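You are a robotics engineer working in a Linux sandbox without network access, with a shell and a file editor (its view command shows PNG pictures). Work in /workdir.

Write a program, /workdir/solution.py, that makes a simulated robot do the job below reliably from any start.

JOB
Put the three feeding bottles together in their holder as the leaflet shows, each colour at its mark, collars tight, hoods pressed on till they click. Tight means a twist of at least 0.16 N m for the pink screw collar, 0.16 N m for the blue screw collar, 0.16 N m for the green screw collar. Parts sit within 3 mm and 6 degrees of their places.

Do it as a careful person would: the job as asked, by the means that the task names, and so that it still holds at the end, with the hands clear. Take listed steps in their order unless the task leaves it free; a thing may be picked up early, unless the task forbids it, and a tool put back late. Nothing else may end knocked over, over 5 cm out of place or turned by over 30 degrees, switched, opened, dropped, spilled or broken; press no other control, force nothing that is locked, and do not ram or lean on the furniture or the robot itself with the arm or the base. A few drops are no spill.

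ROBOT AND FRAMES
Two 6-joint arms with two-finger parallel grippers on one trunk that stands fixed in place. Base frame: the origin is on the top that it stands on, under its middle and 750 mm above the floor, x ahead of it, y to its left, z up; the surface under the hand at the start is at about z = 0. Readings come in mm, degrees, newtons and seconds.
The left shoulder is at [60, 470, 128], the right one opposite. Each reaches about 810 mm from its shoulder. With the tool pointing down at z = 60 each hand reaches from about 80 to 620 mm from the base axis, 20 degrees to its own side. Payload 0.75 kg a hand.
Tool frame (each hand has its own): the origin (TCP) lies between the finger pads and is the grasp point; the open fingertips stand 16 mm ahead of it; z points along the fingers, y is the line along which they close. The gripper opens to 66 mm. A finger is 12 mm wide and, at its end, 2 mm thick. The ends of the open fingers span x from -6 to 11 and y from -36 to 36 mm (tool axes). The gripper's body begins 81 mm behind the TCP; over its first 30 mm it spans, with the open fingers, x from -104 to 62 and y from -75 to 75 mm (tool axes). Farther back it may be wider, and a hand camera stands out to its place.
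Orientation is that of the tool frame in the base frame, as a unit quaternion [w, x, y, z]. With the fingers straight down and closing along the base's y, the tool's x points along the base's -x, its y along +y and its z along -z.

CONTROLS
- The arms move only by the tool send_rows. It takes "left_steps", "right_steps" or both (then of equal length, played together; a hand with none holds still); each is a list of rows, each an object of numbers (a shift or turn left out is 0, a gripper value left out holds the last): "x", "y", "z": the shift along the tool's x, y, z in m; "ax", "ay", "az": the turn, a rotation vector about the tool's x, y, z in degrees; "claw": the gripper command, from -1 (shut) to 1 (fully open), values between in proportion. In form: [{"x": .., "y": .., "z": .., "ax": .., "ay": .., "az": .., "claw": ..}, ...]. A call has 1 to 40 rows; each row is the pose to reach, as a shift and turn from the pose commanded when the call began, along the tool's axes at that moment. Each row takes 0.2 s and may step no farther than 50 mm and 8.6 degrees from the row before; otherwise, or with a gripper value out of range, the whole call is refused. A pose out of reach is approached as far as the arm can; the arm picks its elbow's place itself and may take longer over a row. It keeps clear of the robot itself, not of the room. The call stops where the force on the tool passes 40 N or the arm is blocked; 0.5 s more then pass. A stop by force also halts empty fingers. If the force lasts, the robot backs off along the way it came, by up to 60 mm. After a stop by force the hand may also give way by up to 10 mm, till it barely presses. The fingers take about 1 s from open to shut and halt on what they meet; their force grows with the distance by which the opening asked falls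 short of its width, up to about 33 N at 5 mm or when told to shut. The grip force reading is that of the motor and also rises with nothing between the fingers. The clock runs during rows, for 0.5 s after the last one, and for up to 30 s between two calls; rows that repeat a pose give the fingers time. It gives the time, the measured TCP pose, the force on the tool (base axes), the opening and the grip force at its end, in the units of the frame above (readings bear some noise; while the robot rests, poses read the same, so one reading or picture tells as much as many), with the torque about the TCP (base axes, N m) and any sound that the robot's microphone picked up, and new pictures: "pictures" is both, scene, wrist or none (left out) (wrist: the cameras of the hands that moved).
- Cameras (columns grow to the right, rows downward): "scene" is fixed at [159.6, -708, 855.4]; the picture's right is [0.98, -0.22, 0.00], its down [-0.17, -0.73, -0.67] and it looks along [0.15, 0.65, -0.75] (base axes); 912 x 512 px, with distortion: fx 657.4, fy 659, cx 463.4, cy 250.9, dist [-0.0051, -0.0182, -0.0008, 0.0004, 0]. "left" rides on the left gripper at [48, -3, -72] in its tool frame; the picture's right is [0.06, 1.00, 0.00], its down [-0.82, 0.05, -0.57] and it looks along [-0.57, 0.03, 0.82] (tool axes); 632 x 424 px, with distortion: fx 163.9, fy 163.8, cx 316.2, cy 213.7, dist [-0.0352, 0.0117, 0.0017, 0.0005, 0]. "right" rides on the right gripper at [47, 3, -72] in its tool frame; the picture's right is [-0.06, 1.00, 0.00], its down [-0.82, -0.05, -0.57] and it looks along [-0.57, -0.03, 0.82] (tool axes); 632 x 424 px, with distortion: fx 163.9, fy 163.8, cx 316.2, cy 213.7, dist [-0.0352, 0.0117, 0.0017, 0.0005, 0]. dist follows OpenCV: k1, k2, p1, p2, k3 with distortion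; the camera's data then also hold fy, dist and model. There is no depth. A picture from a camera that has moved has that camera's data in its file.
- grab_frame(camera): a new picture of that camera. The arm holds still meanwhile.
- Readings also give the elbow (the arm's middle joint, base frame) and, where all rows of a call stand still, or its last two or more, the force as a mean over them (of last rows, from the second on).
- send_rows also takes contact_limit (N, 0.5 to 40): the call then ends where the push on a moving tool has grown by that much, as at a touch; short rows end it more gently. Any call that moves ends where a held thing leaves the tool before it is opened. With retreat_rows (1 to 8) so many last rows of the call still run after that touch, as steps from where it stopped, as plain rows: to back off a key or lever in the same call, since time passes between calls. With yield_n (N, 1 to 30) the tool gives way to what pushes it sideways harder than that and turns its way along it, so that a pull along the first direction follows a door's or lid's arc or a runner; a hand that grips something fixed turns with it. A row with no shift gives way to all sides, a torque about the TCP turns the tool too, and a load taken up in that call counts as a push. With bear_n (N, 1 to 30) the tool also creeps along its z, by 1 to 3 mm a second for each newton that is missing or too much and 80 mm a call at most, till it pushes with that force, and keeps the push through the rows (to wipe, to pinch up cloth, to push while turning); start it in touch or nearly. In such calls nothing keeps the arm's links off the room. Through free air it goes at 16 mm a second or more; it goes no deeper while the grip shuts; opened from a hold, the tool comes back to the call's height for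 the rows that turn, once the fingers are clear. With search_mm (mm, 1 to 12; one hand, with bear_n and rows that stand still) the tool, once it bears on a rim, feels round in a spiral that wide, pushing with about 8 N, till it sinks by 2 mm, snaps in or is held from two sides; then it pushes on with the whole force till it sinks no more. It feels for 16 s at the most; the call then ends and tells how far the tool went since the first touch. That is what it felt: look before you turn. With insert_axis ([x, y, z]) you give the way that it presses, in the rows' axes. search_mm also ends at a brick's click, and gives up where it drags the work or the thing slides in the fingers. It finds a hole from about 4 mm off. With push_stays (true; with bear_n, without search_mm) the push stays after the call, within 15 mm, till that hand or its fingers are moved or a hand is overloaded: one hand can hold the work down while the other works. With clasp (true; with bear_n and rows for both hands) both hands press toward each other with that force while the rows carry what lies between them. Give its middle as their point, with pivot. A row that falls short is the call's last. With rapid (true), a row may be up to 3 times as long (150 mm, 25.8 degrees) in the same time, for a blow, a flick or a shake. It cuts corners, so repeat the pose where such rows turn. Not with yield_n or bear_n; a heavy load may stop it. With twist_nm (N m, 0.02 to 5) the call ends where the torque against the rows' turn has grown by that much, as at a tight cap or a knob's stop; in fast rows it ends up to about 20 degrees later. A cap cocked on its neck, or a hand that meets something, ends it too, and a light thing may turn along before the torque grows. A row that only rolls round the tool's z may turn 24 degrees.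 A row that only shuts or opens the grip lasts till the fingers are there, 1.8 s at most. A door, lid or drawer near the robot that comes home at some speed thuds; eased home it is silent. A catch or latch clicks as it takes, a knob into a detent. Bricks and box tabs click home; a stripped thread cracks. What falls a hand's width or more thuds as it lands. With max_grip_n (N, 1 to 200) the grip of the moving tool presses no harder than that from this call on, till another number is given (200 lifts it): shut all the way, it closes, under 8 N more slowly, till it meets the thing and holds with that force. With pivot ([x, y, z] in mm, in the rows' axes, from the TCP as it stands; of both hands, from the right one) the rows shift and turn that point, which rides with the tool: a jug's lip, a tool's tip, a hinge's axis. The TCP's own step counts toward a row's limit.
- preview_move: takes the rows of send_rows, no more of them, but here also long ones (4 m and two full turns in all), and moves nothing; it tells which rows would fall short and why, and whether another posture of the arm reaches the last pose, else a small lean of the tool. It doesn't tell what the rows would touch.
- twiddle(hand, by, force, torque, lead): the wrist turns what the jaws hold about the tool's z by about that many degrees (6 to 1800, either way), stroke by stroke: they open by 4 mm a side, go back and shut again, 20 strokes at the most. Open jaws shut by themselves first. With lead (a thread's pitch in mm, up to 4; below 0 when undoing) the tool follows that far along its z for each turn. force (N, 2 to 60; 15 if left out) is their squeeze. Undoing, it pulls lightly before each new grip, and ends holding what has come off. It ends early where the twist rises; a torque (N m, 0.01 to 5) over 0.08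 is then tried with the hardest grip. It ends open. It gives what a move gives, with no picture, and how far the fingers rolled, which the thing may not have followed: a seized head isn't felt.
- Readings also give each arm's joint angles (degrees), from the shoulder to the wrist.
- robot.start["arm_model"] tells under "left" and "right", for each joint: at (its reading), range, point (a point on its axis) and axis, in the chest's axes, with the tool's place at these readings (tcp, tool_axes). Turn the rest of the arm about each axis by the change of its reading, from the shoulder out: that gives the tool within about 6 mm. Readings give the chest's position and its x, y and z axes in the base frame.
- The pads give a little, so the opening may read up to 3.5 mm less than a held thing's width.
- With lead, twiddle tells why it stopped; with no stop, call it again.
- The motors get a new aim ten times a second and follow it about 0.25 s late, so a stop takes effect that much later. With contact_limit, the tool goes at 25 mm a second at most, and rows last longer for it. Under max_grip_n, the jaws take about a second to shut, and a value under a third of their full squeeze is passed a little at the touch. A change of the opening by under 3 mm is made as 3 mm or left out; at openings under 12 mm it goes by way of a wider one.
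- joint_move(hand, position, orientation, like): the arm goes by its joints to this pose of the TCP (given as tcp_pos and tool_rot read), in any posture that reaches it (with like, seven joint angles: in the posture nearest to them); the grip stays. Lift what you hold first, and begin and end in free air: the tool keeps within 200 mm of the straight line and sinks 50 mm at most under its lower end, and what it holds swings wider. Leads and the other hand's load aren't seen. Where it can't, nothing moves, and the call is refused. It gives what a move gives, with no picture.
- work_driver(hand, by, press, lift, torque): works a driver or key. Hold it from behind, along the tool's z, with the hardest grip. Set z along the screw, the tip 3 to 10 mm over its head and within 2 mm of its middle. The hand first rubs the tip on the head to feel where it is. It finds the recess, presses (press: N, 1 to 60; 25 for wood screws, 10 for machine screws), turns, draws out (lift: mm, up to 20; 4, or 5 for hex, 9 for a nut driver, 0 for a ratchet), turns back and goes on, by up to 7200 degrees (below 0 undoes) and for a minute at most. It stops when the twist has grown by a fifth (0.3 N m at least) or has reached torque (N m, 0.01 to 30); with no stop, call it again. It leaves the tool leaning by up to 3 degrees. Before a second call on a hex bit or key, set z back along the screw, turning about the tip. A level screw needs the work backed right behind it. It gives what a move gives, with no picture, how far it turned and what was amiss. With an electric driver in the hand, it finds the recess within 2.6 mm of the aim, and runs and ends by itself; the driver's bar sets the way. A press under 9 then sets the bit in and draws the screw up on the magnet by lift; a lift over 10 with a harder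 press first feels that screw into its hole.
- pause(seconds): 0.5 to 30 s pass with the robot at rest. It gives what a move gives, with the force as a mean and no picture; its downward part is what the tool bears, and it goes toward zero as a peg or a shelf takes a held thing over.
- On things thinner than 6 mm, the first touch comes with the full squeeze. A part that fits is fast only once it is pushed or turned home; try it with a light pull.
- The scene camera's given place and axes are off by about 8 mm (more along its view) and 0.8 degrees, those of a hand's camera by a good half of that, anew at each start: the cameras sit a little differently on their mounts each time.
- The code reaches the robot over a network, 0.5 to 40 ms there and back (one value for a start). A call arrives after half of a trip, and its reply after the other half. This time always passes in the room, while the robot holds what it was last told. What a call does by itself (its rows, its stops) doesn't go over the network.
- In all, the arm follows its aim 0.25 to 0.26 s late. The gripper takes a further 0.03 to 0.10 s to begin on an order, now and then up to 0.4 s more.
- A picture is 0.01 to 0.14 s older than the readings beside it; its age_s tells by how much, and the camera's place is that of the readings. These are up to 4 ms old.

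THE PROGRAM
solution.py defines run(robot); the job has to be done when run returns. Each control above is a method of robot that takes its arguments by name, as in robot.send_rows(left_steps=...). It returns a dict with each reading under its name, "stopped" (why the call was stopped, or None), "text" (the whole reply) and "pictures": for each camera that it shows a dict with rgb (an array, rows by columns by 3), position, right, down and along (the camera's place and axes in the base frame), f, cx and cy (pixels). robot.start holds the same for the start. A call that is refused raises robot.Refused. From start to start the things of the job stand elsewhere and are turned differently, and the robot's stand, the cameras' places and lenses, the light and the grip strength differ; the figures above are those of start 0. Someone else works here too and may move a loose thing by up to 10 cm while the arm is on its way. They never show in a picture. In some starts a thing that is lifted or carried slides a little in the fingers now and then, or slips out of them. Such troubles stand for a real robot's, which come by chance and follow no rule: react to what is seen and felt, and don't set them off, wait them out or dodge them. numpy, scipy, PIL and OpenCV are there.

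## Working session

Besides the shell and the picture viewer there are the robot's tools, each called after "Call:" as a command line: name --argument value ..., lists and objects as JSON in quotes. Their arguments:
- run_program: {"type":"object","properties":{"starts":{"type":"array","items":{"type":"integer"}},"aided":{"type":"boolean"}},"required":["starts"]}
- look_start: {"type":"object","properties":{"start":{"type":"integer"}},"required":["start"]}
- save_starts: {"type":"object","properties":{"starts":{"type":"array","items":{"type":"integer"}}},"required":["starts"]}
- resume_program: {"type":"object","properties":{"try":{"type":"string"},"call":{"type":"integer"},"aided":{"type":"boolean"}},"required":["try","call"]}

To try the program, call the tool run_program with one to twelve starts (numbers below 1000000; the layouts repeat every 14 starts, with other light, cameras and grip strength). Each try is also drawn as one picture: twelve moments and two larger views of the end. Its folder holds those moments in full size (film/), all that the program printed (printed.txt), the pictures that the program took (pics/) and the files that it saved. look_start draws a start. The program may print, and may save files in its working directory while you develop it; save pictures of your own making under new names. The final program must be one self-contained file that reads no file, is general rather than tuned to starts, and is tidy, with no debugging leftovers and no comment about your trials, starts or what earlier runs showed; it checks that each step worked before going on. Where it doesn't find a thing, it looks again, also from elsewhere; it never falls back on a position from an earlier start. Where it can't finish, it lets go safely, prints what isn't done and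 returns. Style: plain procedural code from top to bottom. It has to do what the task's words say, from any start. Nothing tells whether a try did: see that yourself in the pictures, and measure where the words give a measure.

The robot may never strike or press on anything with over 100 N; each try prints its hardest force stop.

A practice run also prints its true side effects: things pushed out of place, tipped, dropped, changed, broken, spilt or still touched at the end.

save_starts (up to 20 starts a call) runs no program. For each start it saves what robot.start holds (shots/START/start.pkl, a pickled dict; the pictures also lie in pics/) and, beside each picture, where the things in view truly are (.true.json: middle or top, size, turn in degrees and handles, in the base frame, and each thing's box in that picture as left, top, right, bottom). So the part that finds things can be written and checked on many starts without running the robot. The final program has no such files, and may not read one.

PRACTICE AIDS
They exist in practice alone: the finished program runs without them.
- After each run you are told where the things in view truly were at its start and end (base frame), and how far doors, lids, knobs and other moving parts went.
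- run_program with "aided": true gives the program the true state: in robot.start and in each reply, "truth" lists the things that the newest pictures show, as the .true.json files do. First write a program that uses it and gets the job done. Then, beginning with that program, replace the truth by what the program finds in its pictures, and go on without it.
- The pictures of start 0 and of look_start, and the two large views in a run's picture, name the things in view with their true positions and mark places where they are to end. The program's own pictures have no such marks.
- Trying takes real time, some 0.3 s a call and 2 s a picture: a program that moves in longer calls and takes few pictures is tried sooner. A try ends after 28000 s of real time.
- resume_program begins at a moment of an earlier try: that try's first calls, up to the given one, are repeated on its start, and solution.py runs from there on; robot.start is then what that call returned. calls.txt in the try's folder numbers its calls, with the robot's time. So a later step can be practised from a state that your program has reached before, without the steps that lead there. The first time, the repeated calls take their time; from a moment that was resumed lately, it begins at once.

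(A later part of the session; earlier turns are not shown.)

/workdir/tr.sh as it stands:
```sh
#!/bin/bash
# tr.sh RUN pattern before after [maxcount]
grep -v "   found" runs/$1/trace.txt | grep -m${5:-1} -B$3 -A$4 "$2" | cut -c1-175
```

Call:
run_program --starts '[200,201,202,203,204,205,206,207,208,209,210,211]' --aided true

```text
start 200: the program ran to its end; ended at 1197 s after 706 calls; force stops 0; side effects: none; picture: runs/026_start200/film.png
truly, at the start (base frame, mm): bottle holder middle [227.0, 168.0, 17.0], turned -91.0 degrees; pink feeding bottle middle [370.0, 445.0, 64.0], turned -90.0 degrees; air vent tube middle [208.0, 533.0, 45.0], turned 31.0 degrees; rubber teat middle [253.0, -34.0, 28.0], turned -25.0 degrees; blue feeding bottle middle [370.0, 370.0, 64.0], turned -90.0 degrees; air vent tube middle [205.0, 405.0, 45.0], turned -135.0 degrees; rubber teat middle [182.0, -36.0, 26.0], turned 72.0 degrees; green feeding bottle middle [400.0, 547.0, 64.0], turned 11.0 degrees; air vent tube middle [279.0, 529.0, 45.0], turned 124.0 degrees; rubber teat middle [240.0, -120.0, 28.0], turned -173.0 degrees; pink screw collar middle [315.0, -170.0, 21.0], turned -90.0 degrees; pink teat hood middle [405.0, -95.0, 29.0], turned -90.0 degrees; blue screw collar middle [315.0, -20.0, 21.0], turned -90.0 degrees; blue teat hood middle [405.0, -170.0, 29.0], turned -90.0 degrees; green screw collar middle [315.0, -95.0, 21.0], turned -90.0 degrees; green teat hood middle [405.0, -20.0, 29.0], turned -90.0 degrees
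truly, at the end (base frame, mm): bottle holder middle [227.0, 167.0, 17.0], turned -91.0 degrees; pink feeding bottle middle [234.0, 249.0, 67.0], turned 150.0 degrees; blue feeding bottle middle [234.0, 167.0, 67.0], turned 179.0 degrees; green feeding bottle middle [232.0, 85.0, 67.0], turned -64.0 degrees; pink screw collar middle [234.0, 249.0, 124.0], turned 49.0 degrees; pink teat hood middle [234.0, 249.0, 152.0], turned -70.0 degrees; blue screw collar middle [234.0, 167.0, 124.0], turned 54.0 degrees; blue teat hood middle [234.0, 167.0, 151.0], turned -117.0 degrees; green screw collar middle [232.0, 85.0, 124.0], turned 60.0 degrees; green teat hood middle [232.0, 85.0, 152.0], turned -133.0 degrees; lantern base middle [429.0, 189.0, 20.0], turned -88.0 degrees; teat drying board middle [321.0, -94.0, 4.0], turned -90.0 degrees; bottle drying board middle [310.0, 445.0, 23.0], turned -90.0 degrees; chayote middle [280.0, -500.0, 34.0], turned -130.0 degrees; rice bowl middle [480.0, -340.0, 32.0], turned -90.0 degrees; white basket middle [310.0, -480.0, 28.0], turned -90.0 degrees
sim 1197 real 2028 cpu 165 calls 707 mem 194

start 201: the program ran to its end; ended at 1204 s after 709 calls; force stops 0; side effects: none; picture: runs/026_start201/film.png
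truly, at the start (base frame, mm): bottle holder middle [215.0, 156.0, 17.0], turned -39.0 degrees; pink feeding bottle middle [370.0, 445.0, 64.0], turned -90.0 degrees; air vent tube middle [203.0, 511.0, 45.0], turned -100.0 degrees; rubber teat middle [216.0, -23.0, 28.0], turned 151.0 degrees; blue feeding bottle middle [370.0, 370.0, 64.0], turned -90.0 degrees; air vent tube middle [250.0, 445.0, 45.0], turned -90.0 degrees; rubber teat middle [232.0, -95.0, 28.0], turned -90.0 degrees; green feeding bottle middle [370.0, 520.0, 64.0], turned -90.0 degrees; air vent tube middle [234.0, 374.0, 45.0], turned 30.0 degrees; rubber teat middle [224.0, -205.0, 28.0], turned -53.0 degrees; pink screw collar middle [315.0, -170.0, 21.0], turned -90.0 degrees; pink teat hood middle [405.0, -95.0, 29.0], turned -90.0 degrees; blue screw collar middle [302.0, -11.0, 21.0], turned 4.0 degrees; blue teat hood middle [405.0, -170.0, 29.0], turned -90.0 degrees; green screw collar middle [326.0, -89.0, 21.0], turned 179.0 degrees; green teat hood middle [405.0, -20.0, 29.0], turned -90.0 degrees
truly, at the end (base frame, mm): bottle holder middle [215.0, 156.0, 17.0], turned -39.0 degrees; pink feeding bottle middle [156.0, 212.0, 67.0], turned -161.0 degrees; blue feeding bottle middle [219.0, 160.0, 67.0], turned -177.0 degrees; air vent tube middle [156.0, 211.0, 100.0], turned -173.0 degrees; green feeding bottle middle [283.0, 109.0, 67.0], turned -79.0 degrees; pink screw collar middle [156.0, 212.0, 124.0], turned 101.0 degrees; pink teat hood middle [156.0, 212.0, 152.0], turned -108.0 degrees; blue screw collar middle [219.0, 160.0, 124.0], turned -110.0 degrees; blue teat hood middle [219.0, 160.0, 152.0], turned -86.0 degrees; green screw collar middle [283.0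, 109.0, 124.0], turned 2.0 degrees; green teat hood middle [283.0, 109.0, 151.0], turned -107.0 degrees; lantern base middle [445.0, 175.0, 20.0], turned -90.0 degrees; bottle drying board middle [310.0, 445.0, 23.0], turned -90.0 degrees; teat drying board middle [320.0, -95.0, 4.0], turned -90.0 degrees; rice bowl middle [480.0, -340.0, 32.0], turned -90.0 degrees; chayote middle [280.0, -500.0, 34.0], turned -130.0 degrees
the green collar does not sit in its place
sim 1204 real 2021 cpu 148 calls 710 mem 195

start 202: the program ran to its end; ended at 1267 s after 764 calls; force stops 0; side effects: none; picture: runs/026_start202/film.png
truly, at the start (base frame, mm): bottle holder middle [268.0, 167.0, 17.0], turned -91.0 degrees; pink feeding bottle middle [370.0, 445.0, 64.0], turned -90.0 degrees; air vent tube middle [213.0, 444.0, 45.0], turned -15.0 degrees; rubber teat middle [242.0, -13.0, 28.0], turned 48.0 degrees; blue feeding bottle middle [370.0, 370.0, 64.0], turned -90.0 degrees; air vent tube middle [279.0, 459.0, 45.0], turned -75.0 degrees; rubber teat middle [217.0, -105.0, 28.0], turned -98.0 degrees; green feeding bottle middle [372.0, 535.0, 64.0], turned 128.0 degrees; air vent tube middle [181.0, 539.0, 37.0], turned -58.0 degrees; rubber teat middle [188.0, -162.0, 28.0], turned -109.0 degrees; pink screw collar middle [289.0, -190.0, 21.0], turned -98.0 degrees; pink teat hood middle [388.0, -128.0, 29.0], turned -98.0 degrees; blue screw collar middle [309.0, -41.0, 21.0], turned -98.0 degrees; blue teat hood middle [378.0, -202.0, 29.0], turned -98.0 degrees; green screw collar middle [299.0, -116.0, 21.0], turned -98.0 degrees; green teat hood middle [398.0, -53.0, 29.0], turned -98.0 degrees
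truly, at the end (base frame, mm): bottle holder middle [268.0, 166.0, 17.0], turned -91.0 degrees; pink feeding bottle middle [275.0, 248.0, 67.0], turned -159.0 degrees; blue feeding bottle middle [274.0, 166.0, 67.0], turned 173.0 degrees; green feeding bottle middle [273.0, 84.0, 67.0], turned 87.0 degrees; pink screw collar middle [275.0, 248.0, 124.0], turned 105.0 degrees; pink teat hood middle [275.0, 248.0, 152.0], turned -107.0 degrees; blue screw collar middle [274.0, 166.0, 124.0], turned 55.0 degrees; blue teat hood middle [274.0, 166.0, 152.0], turned -71.0 degrees; green screw collar middle [273.0, 84.0, 124.0], turned 67.0 degrees; green teat hood middle [273.0, 84.0, 152.0], turned -58.0 degrees; teat drying board middle [304.0, -117.0, 4.0], turned -98.0 degrees; lantern base middle [426.0, 176.0, 20.0], turned -88.0 degrees; bottle drying board middle [310.0, 445.0, 23.0], turned -90.0 degrees; chayote middle [280.0, -500.0, 34.0], turned -130.0 degrees; white basket middle [310.0, -480.0, 28.0], turned -90.0 degrees; rice bowl middle [480.0, -340.0, 32.0], turned -90.0 degrees
the teat does not sit in its place
the green collar is not where it was
sim 1267 real 2099 cpu 145 calls 765 mem 194

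start 203: the program ran to its end; ended at 1249 s after 758 calls; force stops 0; side effects: none; picture: runs/026_start203/film.png
truly, at the start (base frame, mm): bottle holder middle [212.0, 190.0, 17.0], turned 124.0 degrees; pink feeding bottle middle [370.0, 445.0, 64.0], turned -90.0 degrees; air vent tube middle [282.0, 540.0, 45.0], turned 119.0 degrees; rubber teat middle [208.0, -30.0, 28.0], turned -58.0 degrees; blue feeding bottle middle [370.0, 370.0, 64.0], turned -90.0 degrees; air vent tube middle [203.0, 453.0, 18.0], turned 64.0 degrees; rubber teat middle [202.0, -105.0, 28.0], turned -141.0 degrees; green feeding bottle middle [405.0, 516.0, 64.0], turned -94.0 degrees; air vent tube middle [228.0, 359.0, 45.0], turned 173.0 degrees; rubber teat middle [180.0, -195.0, 28.0], turned -152.0 degrees; pink screw collar middle [285.0, -192.0, 21.0], turned 92.0 degrees; pink teat hood middle [392.0, -124.0, 29.0], turned -88.0 degrees; blue screw collar middle [283.0, -28.0, 21.0], turned 80.0 degrees; blue teat hood middle [394.0, -199.0, 29.0], turned -88.0 degrees; green screw collar middle [302.0, -127.0, 21.0], turned -88.0 degrees; green teat hood middle [390.0, -49.0, 29.0], turned -88.0 degrees
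truly, at the end (base frame, mm): bottle holder middle [213.0, 190.0, 17.0], turned 124.0 degrees; pink feeding bottle middle [253.0, 118.0, 67.0], turned -159.0 degrees; blue feeding bottle middle [208.0, 186.0, 67.0], turned 174.0 degrees; green feeding bottle middle [162.0, 254.0, 67.0], turned -128.0 degrees; pink screw collar middle [253.0, 118.0, 124.0], turned -42.0 degrees; pink teat hood middle [253.0, 118.0, 152.0], turned -79.0 degrees; blue screw collar middle [208.0, 186.0, 124.0], turned -132.0 degrees; blue teat hood middle [208.0, 186.0, 152.0], turned -60.0 degrees; green screw collar middle [162.0, 254.0, 124.0], turned 77.0 degrees; green teat hood middle [162.0, 254.0, 151.0], turned -76.0 degrees; teat drying board middle [308.0, -126.0, 4.0], turned -88.0 degrees; lantern base middle [436.0, 171.0, 20.0], turned -93.0 degrees; bottle drying board middle [313.0, 444.0, 23.0], turned -90.0 degrees; chayote middle [280.0, -500.0, 34.0], turned -130.0 degrees; rice bowl middle [480.0, -340.0, 32.0], turned -90.0 degrees; white basket middle [310.0, -480.0, 28.0], turned -90.0 degrees
sim 1249 real 2054 cpu 147 calls 759 mem 194

start 204: the program ran to its end; ended at 1250 s after 751 calls; force stops 0; side effects: none; picture: runs/026_start204/film.png
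truly, at the start (base frame, mm): bottle holder middle [259.0, 171.0, 17.0], turned -88.0 degrees; pink feeding bottle middle [359.0, 442.0, 64.0], turned -91.0 degrees; air vent tube middle [262.0, 515.0, 45.0], turned -139.0 degrees; rubber teat middle [246.0, 2.0, 28.0], turned -17.0 degrees; blue feeding bottle middle [358.0, 367.0, 64.0], turned -91.0 degrees; air vent tube middle [239.0, 444.0, 45.0], turned -91.0 degrees; rubber teat middle [177.0, -29.0, 24.0], turned 138.0 degrees; green feeding bottle middle [376.0, 535.0, 64.0], turned -117.0 degrees; air vent tube middle [291.0, 347.0, 45.0], turned 135.0 degrees; rubber teat middle [218.0, -147.0, 28.0], turned -32.0 degrees; pink screw collar middle [302.0, -187.0, 21.0], turned 97.0 degrees; pink teat hood middle [405.0, -95.0, 29.0], turned -90.0 degrees; blue screw collar middle [315.0, -20.0, 21.0], turned -90.0 degrees; blue teat hood middle [405.0, -170.0, 29.0], turned -90.0 degrees; green screw collar middle [336.0, -111.0, 21.0], turned -176.0 degrees; green teat hood middle [405.0, -20.0, 29.0], turned -90.0 degrees
truly, at the end (base frame, mm): bottle holder middle [259.0, 170.0, 17.0], turned -88.0 degrees; pink feeding bottle middle [262.0, 252.0, 67.0], turned -149.0 degrees; blue feeding bottle middle [265.0, 170.0, 67.0], turned -160.0 degrees; green feeding bottle middle [268.0, 88.0, 67.0], turned -178.0 degrees; pink screw collar middle [262.0, 252.0, 124.0], turned -123.0 degrees; pink teat hood middle [262.0, 252.0, 152.0], turned -118.0 degrees; blue screw collar middle [265.0, 170.0, 124.0], turned 69.0 degrees; blue teat hood middle [265.0, 170.0, 151.0], turned -131.0 degrees; green screw collar middle [268.0, 88.0, 124.0], turned -31.0 degrees; green teat hood middle [268.0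, 88.0, 152.0], turned -53.0 degrees; bottle drying board middle [299.0, 443.0, 23.0], turned -91.0 degrees; teat drying board middle [320.0, -95.0, 4.0], turned -90.0 degrees; lantern base middle [445.0, 175.0, 20.0], turned -90.0 degrees; rice bowl middle [480.0, -340.0, 32.0], turned -90.0 degrees; chayote middle [280.0, -500.0, 34.0], turned -130.0 degrees; white basket middle [310.0, -480.0, 28.0], turned -90.0 degrees
the teat is not where it was
the teat is not where it was
the way to the green hood is blocked
sim 1250 real 2050 cpu 142 calls 752 mem 194

start 205: the program ran to its end; ended at 1308 s after 797 calls; force stops 0; side effects: none; picture: runs/026_start205/film.png
truly, at the start (base frame, mm): bottle holder middle [261.0, 166.0, 17.0], turned -86.0 degrees; pink feeding bottle middle [370.0, 445.0, 64.0], turned -90.0 degrees; air vent tube middle [288.0, 491.0, 45.0], turned -125.0 degrees; rubber teat middle [176.0, -36.0, 24.0], turned -25.0 degrees; blue feeding bottle middle [370.0, 370.0, 64.0], turned -90.0 degrees; air vent tube middle [181.0, 372.0, 37.0], turned 151.0 degrees; rubber teat middle [251.0, -106.0, 28.0], turned -169.0 degrees; green feeding bottle middle [372.0, 550.0, 64.0], turned -106.0 degrees; air vent tube middle [305.0, 418.0, 45.0], turned 11.0 degrees; rubber teat middle [232.0, -170.0, 28.0], turned -90.0 degrees; pink screw collar middle [335.0, -199.0, 21.0], turned -34.0 degrees; pink teat hood middle [405.0, -95.0, 29.0], turned -90.0 degrees; blue screw collar middle [315.0, -20.0, 21.0], turned -90.0 degrees; blue teat hood middle [405.0, -170.0, 29.0], turned -90.0 degrees; green screw collar middle [315.0, -95.0, 21.0], turned -90.0 degrees; green teat hood middle [405.0, -20.0, 29.0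], turned -90.0 degrees
truly, at the end (base frame, mm): bottle holder middle [260.0, 166.0, 17.0], turned -86.0 degrees; pink feeding bottle middle [260.0, 248.0, 67.0], turned -157.0 degrees; blue feeding bottle middle [266.0, 165.0, 67.0], turned -122.0 degrees; green feeding bottle middle [272.0, 84.0, 67.0], turned -163.0 degrees; pink screw collar middle [260.0, 248.0, 124.0], turned -121.0 degrees; pink teat hood middle [260.0, 248.0, 151.0], turned -45.0 degrees; blue screw collar middle [266.0, 165.0, 124.0], turned 78.0 degrees; blue teat hood middle [266.0, 165.0, 152.0], turned -12.0 degrees; green screw collar middle [272.0, 84.0, 124.0], turned 106.0 degrees; green teat hood middle [272.0, 84.0, 152.0], turned -119.0 degrees; lantern base middle [428.0, 170.0, 20.0], turned -87.0 degrees; teat drying board middle [319.0, -94.0, 4.0], turned -90.0 degrees; bottle drying board middle [310.0, 445.0, 23.0], turned -90.0 degrees; chayote middle [280.0, -500.0, 34.0], turned -130.0 degrees; rice bowl middle [480.0, -340.0, 32.0], turned -90.0 degrees; white basket middle [310.0, -480.0, 28.0], turned -90.0 degrees
the teat is not where it was
the fingers have missed the teat
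the pink collar does not sit in its place
sim 1308 real 2132 cpu 149 calls 798 mem 194

start 206: the program ran to its end; ended at 1280 s after 783 calls; force stops 0; side effects: none; picture: runs/026_start206/film.png
truly, at the start (base frame, mm): bottle holder middle [273.0, 172.0, 17.0], turned 90.0 degrees; pink feeding bottle middle [354.0, 461.0, 64.0], turned -84.0 degrees; air vent tube middle [253.0, 558.0, 45.0], turned 55.0 degrees; rubber teat middle [237.0, -38.0, 28.0], turned 101.0 degrees; blue feeding bottle middle [361.0, 387.0, 64.0], turned -84.0 degrees; air vent tube middle [195.0, 448.0, 45.0], turned -30.0 degrees; rubber teat middle [237.0, -128.0, 28.0], turned -165.0 degrees; green feeding bottle middle [346.0, 536.0, 64.0], turned -84.0 degrees; air vent tube middle [268.0, 409.0, 45.0], turned 64.0 degrees; rubber teat middle [179.0, -213.0, 24.0], turned 109.0 degrees; pink screw collar middle [303.0, -200.0, 21.0], turned -53.0 degrees; pink teat hood middle [405.0, -95.0, 29.0], turned -90.0 degrees; blue screw collar middle [335.0, -2.0, 21.0], turned 62.0 degrees; blue teat hood middle [405.0, -170.0, 29.0], turned -90.0 degrees; green screw collar middle [315.0, -95.0, 21.0], turned -90.0 degrees; green teat hood middle [405.0, -20.0, 29.0], turned -90.0 degrees
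truly, at the end (base frame, mm): bottle holder middle [273.0, 171.0, 17.0], turned 90.0 degrees; pink feeding bottle middle [267.0, 89.0, 67.0], turned 103.0 degrees; blue feeding bottle middle [267.0, 171.0, 67.0], turned -151.0 degrees; green feeding bottle middle [268.0, 253.0, 67.0], turned 146.0 degrees; air vent tube middle [267.0, 88.0, 100.0], turned -66.0 degrees; pink screw collar middle [267.0, 89.0, 124.0], turned 10.0 degrees; pink teat hood middle [267.0, 89.0, 152.0], turned -105.0 degrees; blue screw collar middle [267.0, 171.0, 124.0], turned -169.0 degrees; blue teat hood middle [267.0, 171.0, 152.0], turned -97.0 degrees; green screw collar middle [268.0, 253.0, 124.0], turned 34.0 degrees; green teat hood middle [268.0, 253.0, 152.0], turned -107.0 degrees; teat drying board middle [319.0, -95.0, 4.0], turned -90.0 degrees; lantern base middle [437.0, 166.0, 20.0], turned -88.0 degrees; bottle drying board middle [294.0, 456.0, 23.0], turned -84.0 degrees; chayote middle [280.0, -500.0, 34.0], turned -130.0 degrees; rice bowl middle [480.0, -340.0, 32.0], turned -90.0 degrees
sim 1280 real 2088 cpu 141 calls 784 mem 195

start 207: the program ran to its end; ended at 632 s after 230 calls; force stops 0; side effects: none; picture: runs/026_start207/film.png
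truly, at the start (base frame, mm): bottle holder middle [239.0, 192.0, 17.0], turned -90.0 degrees; pink feeding bottle middle [338.0, 448.0, 64.0], turned -77.0 degrees; air vent tube middle [207.0, 464.0, 19.0], turned 166.0 degrees; rubber teat middle [232.0, -17.0, 28.0], turned 14.0 degrees; blue feeding bottle middle [370.0, 370.0, 64.0], turned -90.0 degrees; air vent tube middle [248.0, 488.0, 45.0], turned -151.0 degrees; rubber teat middle [187.0, -106.0, 28.0], turned -85.0 degrees; green feeding bottle middle [370.0, 520.0, 64.0], turned -90.0 degrees; air vent tube middle [156.0, 350.0, 13.0], turned 59.0 degrees; rubber teat middle [224.0, -169.0, 28.0], turned 167.0 degrees; pink screw collar middle [306.0, -191.0, 21.0], turned 82.0 degrees; pink teat hood middle [383.0, -125.0, 29.0], turned -94.0 degrees; blue screw collar middle [298.0, -44.0, 21.0], turned -94.0 degrees; blue teat hood middle [378.0, -200.0, 29.0], turned -94.0 degrees; green screw collar middle [293.0, -119.0, 21.0], turned -94.0 degrees; green teat hood middle [388.0, -50.0, 29.0], turned -94.0 degrees
truly, at the end (base frame, mm): bottle holder middle [239.0, 192.0, 17.0], turned -90.0 degrees; pink feeding bottle middle [338.0, 448.0, 64.0], turned -77.0 degrees; air vent tube middle [207.0, 464.0, 19.0], turned 166.0 degrees; rubber teat middle [232.0, -17.0, 28.0], turned 14.0 degrees; blue feeding bottle middle [370.0, 370.0, 64.0], turned -90.0 degrees; air vent tube middle [248.0, 488.0, 45.0], turned -151.0 degrees; rubber teat middle [187.0, -106.0, 28.0], turned -85.0 degrees; green feeding bottle middle [370.0, 520.0, 64.0], turned -90.0 degrees; air vent tube middle [156.0, 350.0, 13.0], turned 59.0 degrees; rubber teat middle [224.0, -169.0, 28.0], turned 167.0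 degrees; pink screw collar middle [306.0, -191.0, 21.0], turned 82.0 degrees; pink teat hood middle [383.0, -125.0, 29.0], turned -94.0 degrees; blue screw collar middle [298.0, -44.0, 21.0], turned -94.0 degrees; blue teat hood middle [378.0, -200.0, 29.0], turned -94.0 degrees; green screw collar middle [293.0, -119.0, 21.0], turned -94.0 degrees; green teat hood middle [388.0, -50.0, 29.0], turned -94.0 degrees
not to be found: tube
not to be found: tube
Not done: fitting the bottle for pink, blue, green
Not done: fitting the tube for pink, blue, green
Not done: fitting the teat for pink, blue, green
Not done: fitting the collar for pink, blue, green
Not done: fitting the hood for pink, blue, green
sim 632 real 1133 cpu 159 calls 231 mem 195

start 208: the program ran to its end; ended at 1245 s after 774 calls; force stops 0; side effects: none; picture: runs/026_start208/film.png
truly, at the start (base frame, mm): bottle holder middle [270.0, 175.0, 17.0], turned -90.0 degrees; pink feeding bottle middle [354.0, 451.0, 64.0], turned -92.0 degrees; air vent tube middle [242.0, 549.0, 45.0], turned 24.0 degrees; rubber teat middle [209.0, 10.0, 28.0], turned 119.0 degrees; blue feeding bottle middle [351.0, 376.0, 64.0], turned -92.0 degrees; air vent tube middle [252.0, 473.0, 45.0], turned 5.0 degrees; rubber teat middle [240.0, -67.0, 28.0], turned 39.0 degrees; green feeding bottle middle [368.0, 555.0, 64.0], turned -24.0 degrees; air vent tube middle [191.0, 356.0, 45.0], turned 107.0 degrees; rubber teat middle [254.0, -202.0, 28.0], turned -13.0 degrees; pink screw collar middle [315.0, -170.0, 21.0], turned -90.0 degrees; pink teat hood middle [405.0, -95.0, 29.0], turned -90.0 degrees; blue screw collar middle [315.0, -20.0, 21.0], turned -90.0 degrees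; blue teat hood middle [405.0, -170.0, 29.0], turned -90.0 degrees; green screw collar middle [315.0, -95.0, 21.0], turned -90.0 degrees; green teat hood middle [405.0, -20.0, 29.0], turned -90.0 degrees
truly, at the end (base frame, mm): bottle holder middle [270.0, 175.0, 17.0], turned -90.0 degrees; pink feeding bottle middle [277.0, 256.0, 67.0], turned 147.0 degrees; blue feeding bottle middle [277.0, 174.0, 67.0], turned -161.0 degrees; green feeding bottle middle [276.0, 92.0, 67.0], turned 177.0 degrees; pink screw collar middle [277.0, 256.0, 124.0], turned 118.0 degrees; pink teat hood middle [277.0, 256.0, 152.0], turned -101.0 degrees; blue screw collar middle [277.0, 174.0, 124.0], turned 71.0 degrees; blue teat hood middle [277.0, 174.0, 152.0], turned -163.0 degrees; green screw collar middle [276.0, 92.0, 124.0], turned 5.0 degrees; green teat hood middle [276.0, 92.0, 151.0], turned -107.0 degrees; lantern base middle [436.0, 192.0, 20.0], turned -89.0 degrees; teat drying board middle [321.0, -95.0, 4.0], turned -90.0 degrees; bottle drying board middle [294.0, 453.0, 23.0], turned -92.0 degrees; rice bowl middle [480.0, -340.0, 32.0], turned -90.0 degrees; chayote middle [280.0, -500.0, 34.0], turned -130.0 degrees; white basket middle [310.0, -480.0, 28.0], turned -90.0 degrees
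the green hood is not where it was
sim 1246 real 2062 cpu 146 calls 775 mem 195

start 209: the program ran to its end; ended at 639 s after 361 calls; force stops 0; side effects: none; picture: runs/026_start209/film.png
truly, at the start (base frame, mm): bottle holder middle [276.0, 178.0, 17.0], turned -90.0 degrees; pink feeding bottle middle [370.0, 445.0, 64.0], turned -90.0 degrees; air vent tube middle [289.0, 343.0, 45.0], turned 17.0 degrees; rubber teat middle [232.0, -20.0, 28.0], turned -90.0 degrees; blue feeding bottle middle [370.0, 370.0, 64.0], turned -90.0 degrees; air vent tube middle [227.0, 342.0, 45.0], turned 102.0 degrees; rubber teat middle [240.0, -111.0, 28.0], turned 106.0 degrees; green feeding bottle middle [331.0, 549.0, 64.0], turned -66.0 degrees; air vent tube middle [192.0, 435.0, 45.0], turned 103.0 degrees; rubber teat middle [215.0, -218.0, 25.0], turned 81.0 degrees; pink screw collar middle [298.0, -182.0, 21.0], turned 0.0 degrees; pink teat hood middle [405.0, -95.0, 29.0], turned -90.0 degrees; blue screw collar middle [315.0, -20.0, 21.0], turned -90.0 degrees; blue teat hood middle [405.0, -170.0, 29.0], turned -90.0 degrees; green screw collar middle [315.0, -95.0, 21.0], turned -90.0 degrees; green teat hood middle [405.0, -20.0, 29.0], turned -90.0 degrees
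truly, at the end (base frame, mm): bottle holder middle [276.0, 178.0, 17.0], turned -90.0 degrees; pink feeding bottle middle [283.0, 260.0, 67.0], turned -134.0 degrees; air vent tube middle [360.0, 388.0, 21.0], turned 15.0 degrees; rubber teat middle [232.0, -20.0, 28.0], turned -90.0 degrees; blue feeding bottle middle [282.0, 179.0, 67.0], turned -112.0 degrees; air vent tube middle [283.0, 260.0, 100.0], turned 124.0 degrees; rubber teat middle [240.0, -111.0, 28.0], turned 106.0 degrees; green feeding bottle middle [282.0, 97.0, 67.0], turned -166.0 degrees; air vent tube middle [282.0, 179.0, 100.0], turned 80.0 degrees; rubber teat middle [215.0, -218.0, 25.0], turned 81.0 degrees; pink screw collar middle [298.0, -182.0, 21.0], turned 0.0 degrees; pink teat hood middle [405.0, -95.0, 29.0], turned -90.0 degrees; blue screw collar middle [315.0, -20.0, 21.0], turned -90.0 degrees; blue teat hood middle [405.0, -170.0, 29.0], turned -90.0 degrees; green screw collar middle [315.0, -95.0, 21.0], turned -90.0 degrees; green teat hood middle [405.0, -20.0, 29.0], turned -90.0 degrees
the fingers have missed the tube
the tube is not where it was
the holder is not where it was
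the holder is not where it was
the holder is not where it was
the holder is not where it was
the holder is not where it was
the holder is not where it was
the holder is not where it was
the holder is not where it was
the holder is not where it was
the holder is not where it was
Not done: fitting the tube for green
Not done: fitting the teat for pink, blue, green
Not done: fitting the collar for pink, blue, green
Not done: fitting the hood for pink, blue, green
sim 639 real 1258 cpu 183 calls 362 mem 194

start 210: the program ran to its end; ended at 1316 s after 787 calls; force stops 0; side effects: none; picture: runs/026_start210/film.png
truly, at the start (base frame, mm): bottle holder middle [240.0, 117.0, 17.0], turned 71.0 degrees; pink feeding bottle middle [354.0, 406.0, 64.0], turned -89.0 degrees; air vent tube middle [296.0, 353.0, 45.0], turned 175.0 degrees; rubber teat middle [188.0, -80.0, 28.0], turned -19.0 degrees; blue feeding bottle middle [355.0, 331.0, 64.0], turned -89.0 degrees; air vent tube middle [217.0, 499.0, 45.0], turned -38.0 degrees; rubber teat middle [215.0, -147.0, 28.0], turned -91.0 degrees; green feeding bottle middle [353.0, 481.0, 64.0], turned -89.0 degrees; air vent tube middle [226.0, 303.0, 45.0], turned 56.0 degrees; rubber teat middle [232.0, -211.0, 28.0], turned -179.0 degrees; pink screw collar middle [296.0, -224.0, 21.0], turned -91.0 degrees; pink teat hood middle [388.0, -152.0, 29.0], turned -91.0 degrees; blue screw collar middle [300.0, -74.0, 21.0], turned -91.0 degrees; blue teat hood middle [386.0, -227.0, 29.0], turned -91.0 degrees; green screw collar middle [315.0, -151.0, 21.0], turned -2.0 degrees; green teat hood middle [390.0, -77.0, 29.0], turned -91.0 degrees
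truly, at the end (base frame, mm): bottle holder middle [240.0, 117.0, 17.0], turned 71.0 degrees; pink feeding bottle middle [208.0, 40.0, 67.0], turned 177.0 degrees; air vent tube middle [208.0, 40.0, 100.0], turned 116.0 degrees; blue feeding bottle middle [234.0, 118.0, 67.0], turned 177.0 degrees; green feeding bottle middle [261.0, 196.0, 67.0], turned 66.0 degrees; pink screw collar middle [208.0, 40.0, 124.0], turned 113.0 degrees; pink teat hood middle [208.0, 40.0, 152.0], turned 109.0 degrees; blue screw collar middle [234.0, 118.0, 124.0], turned 62.0 degrees; blue teat hood middle [234.0, 118.0, 152.0], turned 113.0 degrees; green screw collar middle [261.0, 196.0, 124.0], turned 119.0 degrees; green teat hood middle [261.0, 196.0, 152.0], turned 116.0 degrees; teat drying board middle [303.0, -149.0, 4.0], turned -92.0 degrees; bottle drying board middle [294.0, 405.0, 23.0], turned -89.0 degrees; rice bowl middle [480.0, -390.0, 32.0], turned -90.0 degrees; lantern base middle [439.0, 111.0, 20.0], turned -93.0 degrees; white basket middle [310.0, -530.0, 28.0], turned -90.0 degrees
sim 1316 real 2164 cpu 149 calls 788 mem 195

start 211: the program ran to its end; ended at 1263 s after 774 calls; force stops 0; side effects: none; picture: runs/026_start211/film.png
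truly, at the start (base frame, mm): bottle holder middle [238.0, 179.0, 17.0], turned -81.0 degrees; pink feeding bottle middle [370.0, 445.0, 64.0], turned -90.0 degrees; air vent tube middle [249.0, 461.0, 45.0], turned 99.0 degrees; rubber teat middle [193.0, -53.0, 28.0], turned -78.0 degrees; blue feeding bottle middle [370.0, 370.0, 64.0], turned -90.0 degrees; air vent tube middle [193.0, 401.0, 45.0], turned -91.0 degrees; rubber teat middle [220.0, -108.0, 28.0], turned -87.0 degrees; green feeding bottle middle [403.0, 540.0, 64.0], turned -102.0 degrees; air vent tube middle [285.0, 354.0, 45.0], turned -21.0 degrees; rubber teat middle [222.0, -165.0, 28.0], turned 173.0 degrees; pink screw collar middle [307.0, -178.0, 21.0], turned -87.0 degrees; pink teat hood middle [392.0, -98.0, 29.0], turned -87.0 degrees; blue screw collar middle [298.0, -29.0, 21.0], turned -87.0 degrees; blue teat hood middle [397.0, -173.0, 29.0], turned -87.0 degrees; green screw collar middle [302.0, -103.0, 21.0], turned -87.0 degrees; green teat hood middle [388.0, -23.0, 29.0], turned -87.0 degrees
truly, at the end (base frame, mm): bottle holder middle [238.0, 179.0, 17.0], turned -81.0 degrees; pink feeding bottle middle [232.0, 261.0, 67.0], turned 127.0 degrees; air vent tube middle [232.0, 261.0, 100.0], turned 36.0 degrees; blue feeding bottle middle [244.0, 179.0, 67.0], turned 177.0 degrees; green feeding bottle middle [257.0, 98.0, 67.0], turned -84.0 degrees; pink screw collar middle [232.0, 261.0, 124.0], turned 84.0 degrees; pink teat hood middle [232.0, 261.0, 151.0], turned -97.0 degrees; blue screw collar middle [244.0, 179.0, 124.0], turned 54.0 degrees; blue teat hood middle [244.0, 179.0, 151.0], turned -91.0 degrees; green screw collar middle [257.0, 98.0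, 124.0], turned 77.0 degrees; green teat hood middle [257.0, 98.0, 152.0], turned -96.0 degrees; lantern base middle [429.0, 197.0, 20.0], turned -94.0 degrees; teat drying board middle [308.0, -103.0, 4.0], turned -87.0 degrees; bottle drying board middle [310.0, 445.0, 23.0], turned -90.0 degrees; chayote middle [280.0, -500.0, 34.0], turned -130.0 degrees; rice bowl middle [480.0, -340.0, 32.0], turned -90.0 degrees
the fingers have missed the teat
sim 1263 real 2075 cpu 151 calls 775 mem 194
```

```bash
cd /workdir
cp -r src src_026; grep "tube\|SEARCH\|left \[" runs/026_start207/trace.txt | cut -c1-130; echo; ./tr.sh 026_start209 "missed the tube" 7 24 | cut -c1-140
```

```text
[39 96s]    found tube [160.  351.7  13.8] t75.7 s0.77/1.00 0.73 TRUE [156, 350, 13] t76 y59
[39 96s]    found tube [212.6 466.1  19.5] t74.4 s0.61/1.00 0.61 TRUE [207, 464, 19] t72 y166
[39 96s] left [ 1.3  0.4 -0.1 -2.9 -1.5  1.8] [-0.1  2.6 -3.9 -0.5  0.5  0. ]
[39 96s] SEARCH [('tube', None)] [280.   0.   0.]
[131 368s] TROUBLE not to be found: tube
[133 371s] SEARCH [('tube', None)] [280.   0.   0.]
[226 622s] TROUBLE not to be found: tube

[138 271s] TAKE left tube [290.9 342.1  44.9] t0.3 s0.83/1.00 a0 h0.2 tries2 TRUE [289, 343, 45] t0 y17
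[141 275s]    look [ 0.4 -0.3 -0.1  0.  -0.2  0. ] tube [291.3 341.7  44.9] t0.2 s0.86/1.00 ERR [ 2.3 -1.3 -0.1] t0/0
[142 276s]      bear None [291.7 339.3 133.6] [0.0, -0.5, 1.6] Mz -0.01 q6 -50  ['heard: thud']
[143 278s]    ease 1 True [-0.5 -0.7  0.3] [1.4, -0.2, 2.0] 
[145 281s]    ease 1 True [ 0.6 -0.7  0.5] [0.3, -0.7, 2.1] 
[146 283s]    grip 0.0 13.0
[147 283s]    grip 0.0 13.3
[148 284s] TROUBLE the fingers have missed the tube
[151 288s] TAKE left tube [291.3 341.7  44.9] t0.2 s0.86/1.00 a0 h0.4 tries2 TRUE [307, 372, 21] t76 y-12
[155 294s] TROUBLE the tube is not where it was
[158 298s] TAKE left tube [194.1 434.1  45.6] t0.6 s0.85/1.00 a12 h0.5 tries2 TRUE [192, 435, 45] t0 y103
[161 301s]    look [ 0.5  0.1 -0.8  0.2 -0.4 -0. ] tube [194.6 434.2  44.8] t0.2 s0.82/1.00 ERR [ 2.6 -0.8 -0.2] t0/0
[163 305s]    ease 1 True [-1.5  0.3  0. ] [0.4, 0.6, 2.0] 
[166 308s]    ease 1 True [-0.4 -0.8 -0.8] [0.4, -0.3, 1.6] 
[167 310s]    grip 14.7 12.7
[169 312s]    held [-1.   0.5 -0.9 -0.5 -0.  -0.1] s0.82/0.58 ERR [ 3.1 -0.4 -0.4] t0/1 w14.7
[169 312s] SET blue
[174 319s]    held [ 0.6 -0.1 -0.6  0.1  1.   0. ] s0.88/0.60 ERR [49.7  2.4  3.4] t1/1 w14.7
[174 319s]    holder [-0.   0.1  0.  -0.   0.  -0. ] s0.89/0.50
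[174 319s]    seated blue bottle 1 [0.5 0.3 0.3 0.1 0.2 0. ] s0.72/1.00 
[176 323s]    ease 1 True [-1.2  0.1  2.6] [-0.3, -0.4, 1.3] 
[178 326s]    ease 1 True [ 0.1 -0.2  2.2] [0.0, 0.8, 0.9] STOP
[183 333s]    seated tube 2 [ 0.5  0.5  2.7  0.2 -0.3  0. ] s0.83/1.00 TRUE [282, 179, 100] t0 y80
[183 333s] TAKE left tube [310.3 371.7  16.7] t76.0 s0.80/0.73 a36 h0.5 tries2 TRUE [307, 372, 21] t76 y-12
[186 342s]    look [-0.8 -1.3  3.  -0.7  0.5 -0.4] tube [309.5 370.4  19.8] t76.8 s0.83/1.00 ERR [ 2.5 -1.6 -1.2] t77/76
[188 346s]    ease 1 True [2.3 0.6 0.9] [0.8, 0.6, 1.9] 
[190 348s]    ease 1 True [-0.8 -0.7 -0.6] [-1.7, 0.2, 0.9] 
[191 350s]    grip 15.0 13.7
[193 352s]    held [-0.2 -0.2 -0.9  0.3 -0.3 -0.2] s0.83/0.81 ERR [ 2.7 -0.8 -1.8] t77/76 w15.0
[193 352s] SET green
[198 361s]    held [ 0.2  0.  -0.6  0.1 -0.2 -0. ] s0.85/0.80 ERR [ 15.5 -12.6  -2.6] t0/1 w15.0
[198 361s] TROUBLE the holder is not where it was
```

```bash
cd /workdir && ls && wc -l src/*.py
```

```text
__pycache__
cache
calib1.py
calib2.py
data.py
dev.py
dev0.py
ed.py
exp1.py
exp2.py
exp3.py
exp4.py
fin.py
fing.py
fitfing.py
fitprof.py
kin.py
kin0.py
lag.py
lg.py
o1.txt
o2.txt
off.py
pics
poses004.pkl
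rec.py
rect.py
runs
sag.py
sheet.py
shots
solution.py
src
src_018
src_020
src_024
src_026
st.py
start0
steps.txt
t1.py
t10.py
t11.py
t12.py
t13.py
t14.py
t15.py
t16.py
t17.py
t18.py
t2.py
t3.py
t4.py
t5.py
t6.py
t7.py
t8.py
t9.py
tplan.py
tr.sh
truthtab.py
view
vis0.py
  276 src/a_motion.py
  384 src/b_vision.py
  243 src/c_find.py
  137 src/d_survey.py
  248 src/e_plan.py
  194 src/f_handle.py
  309 src/g_job.py
 1791 total
```

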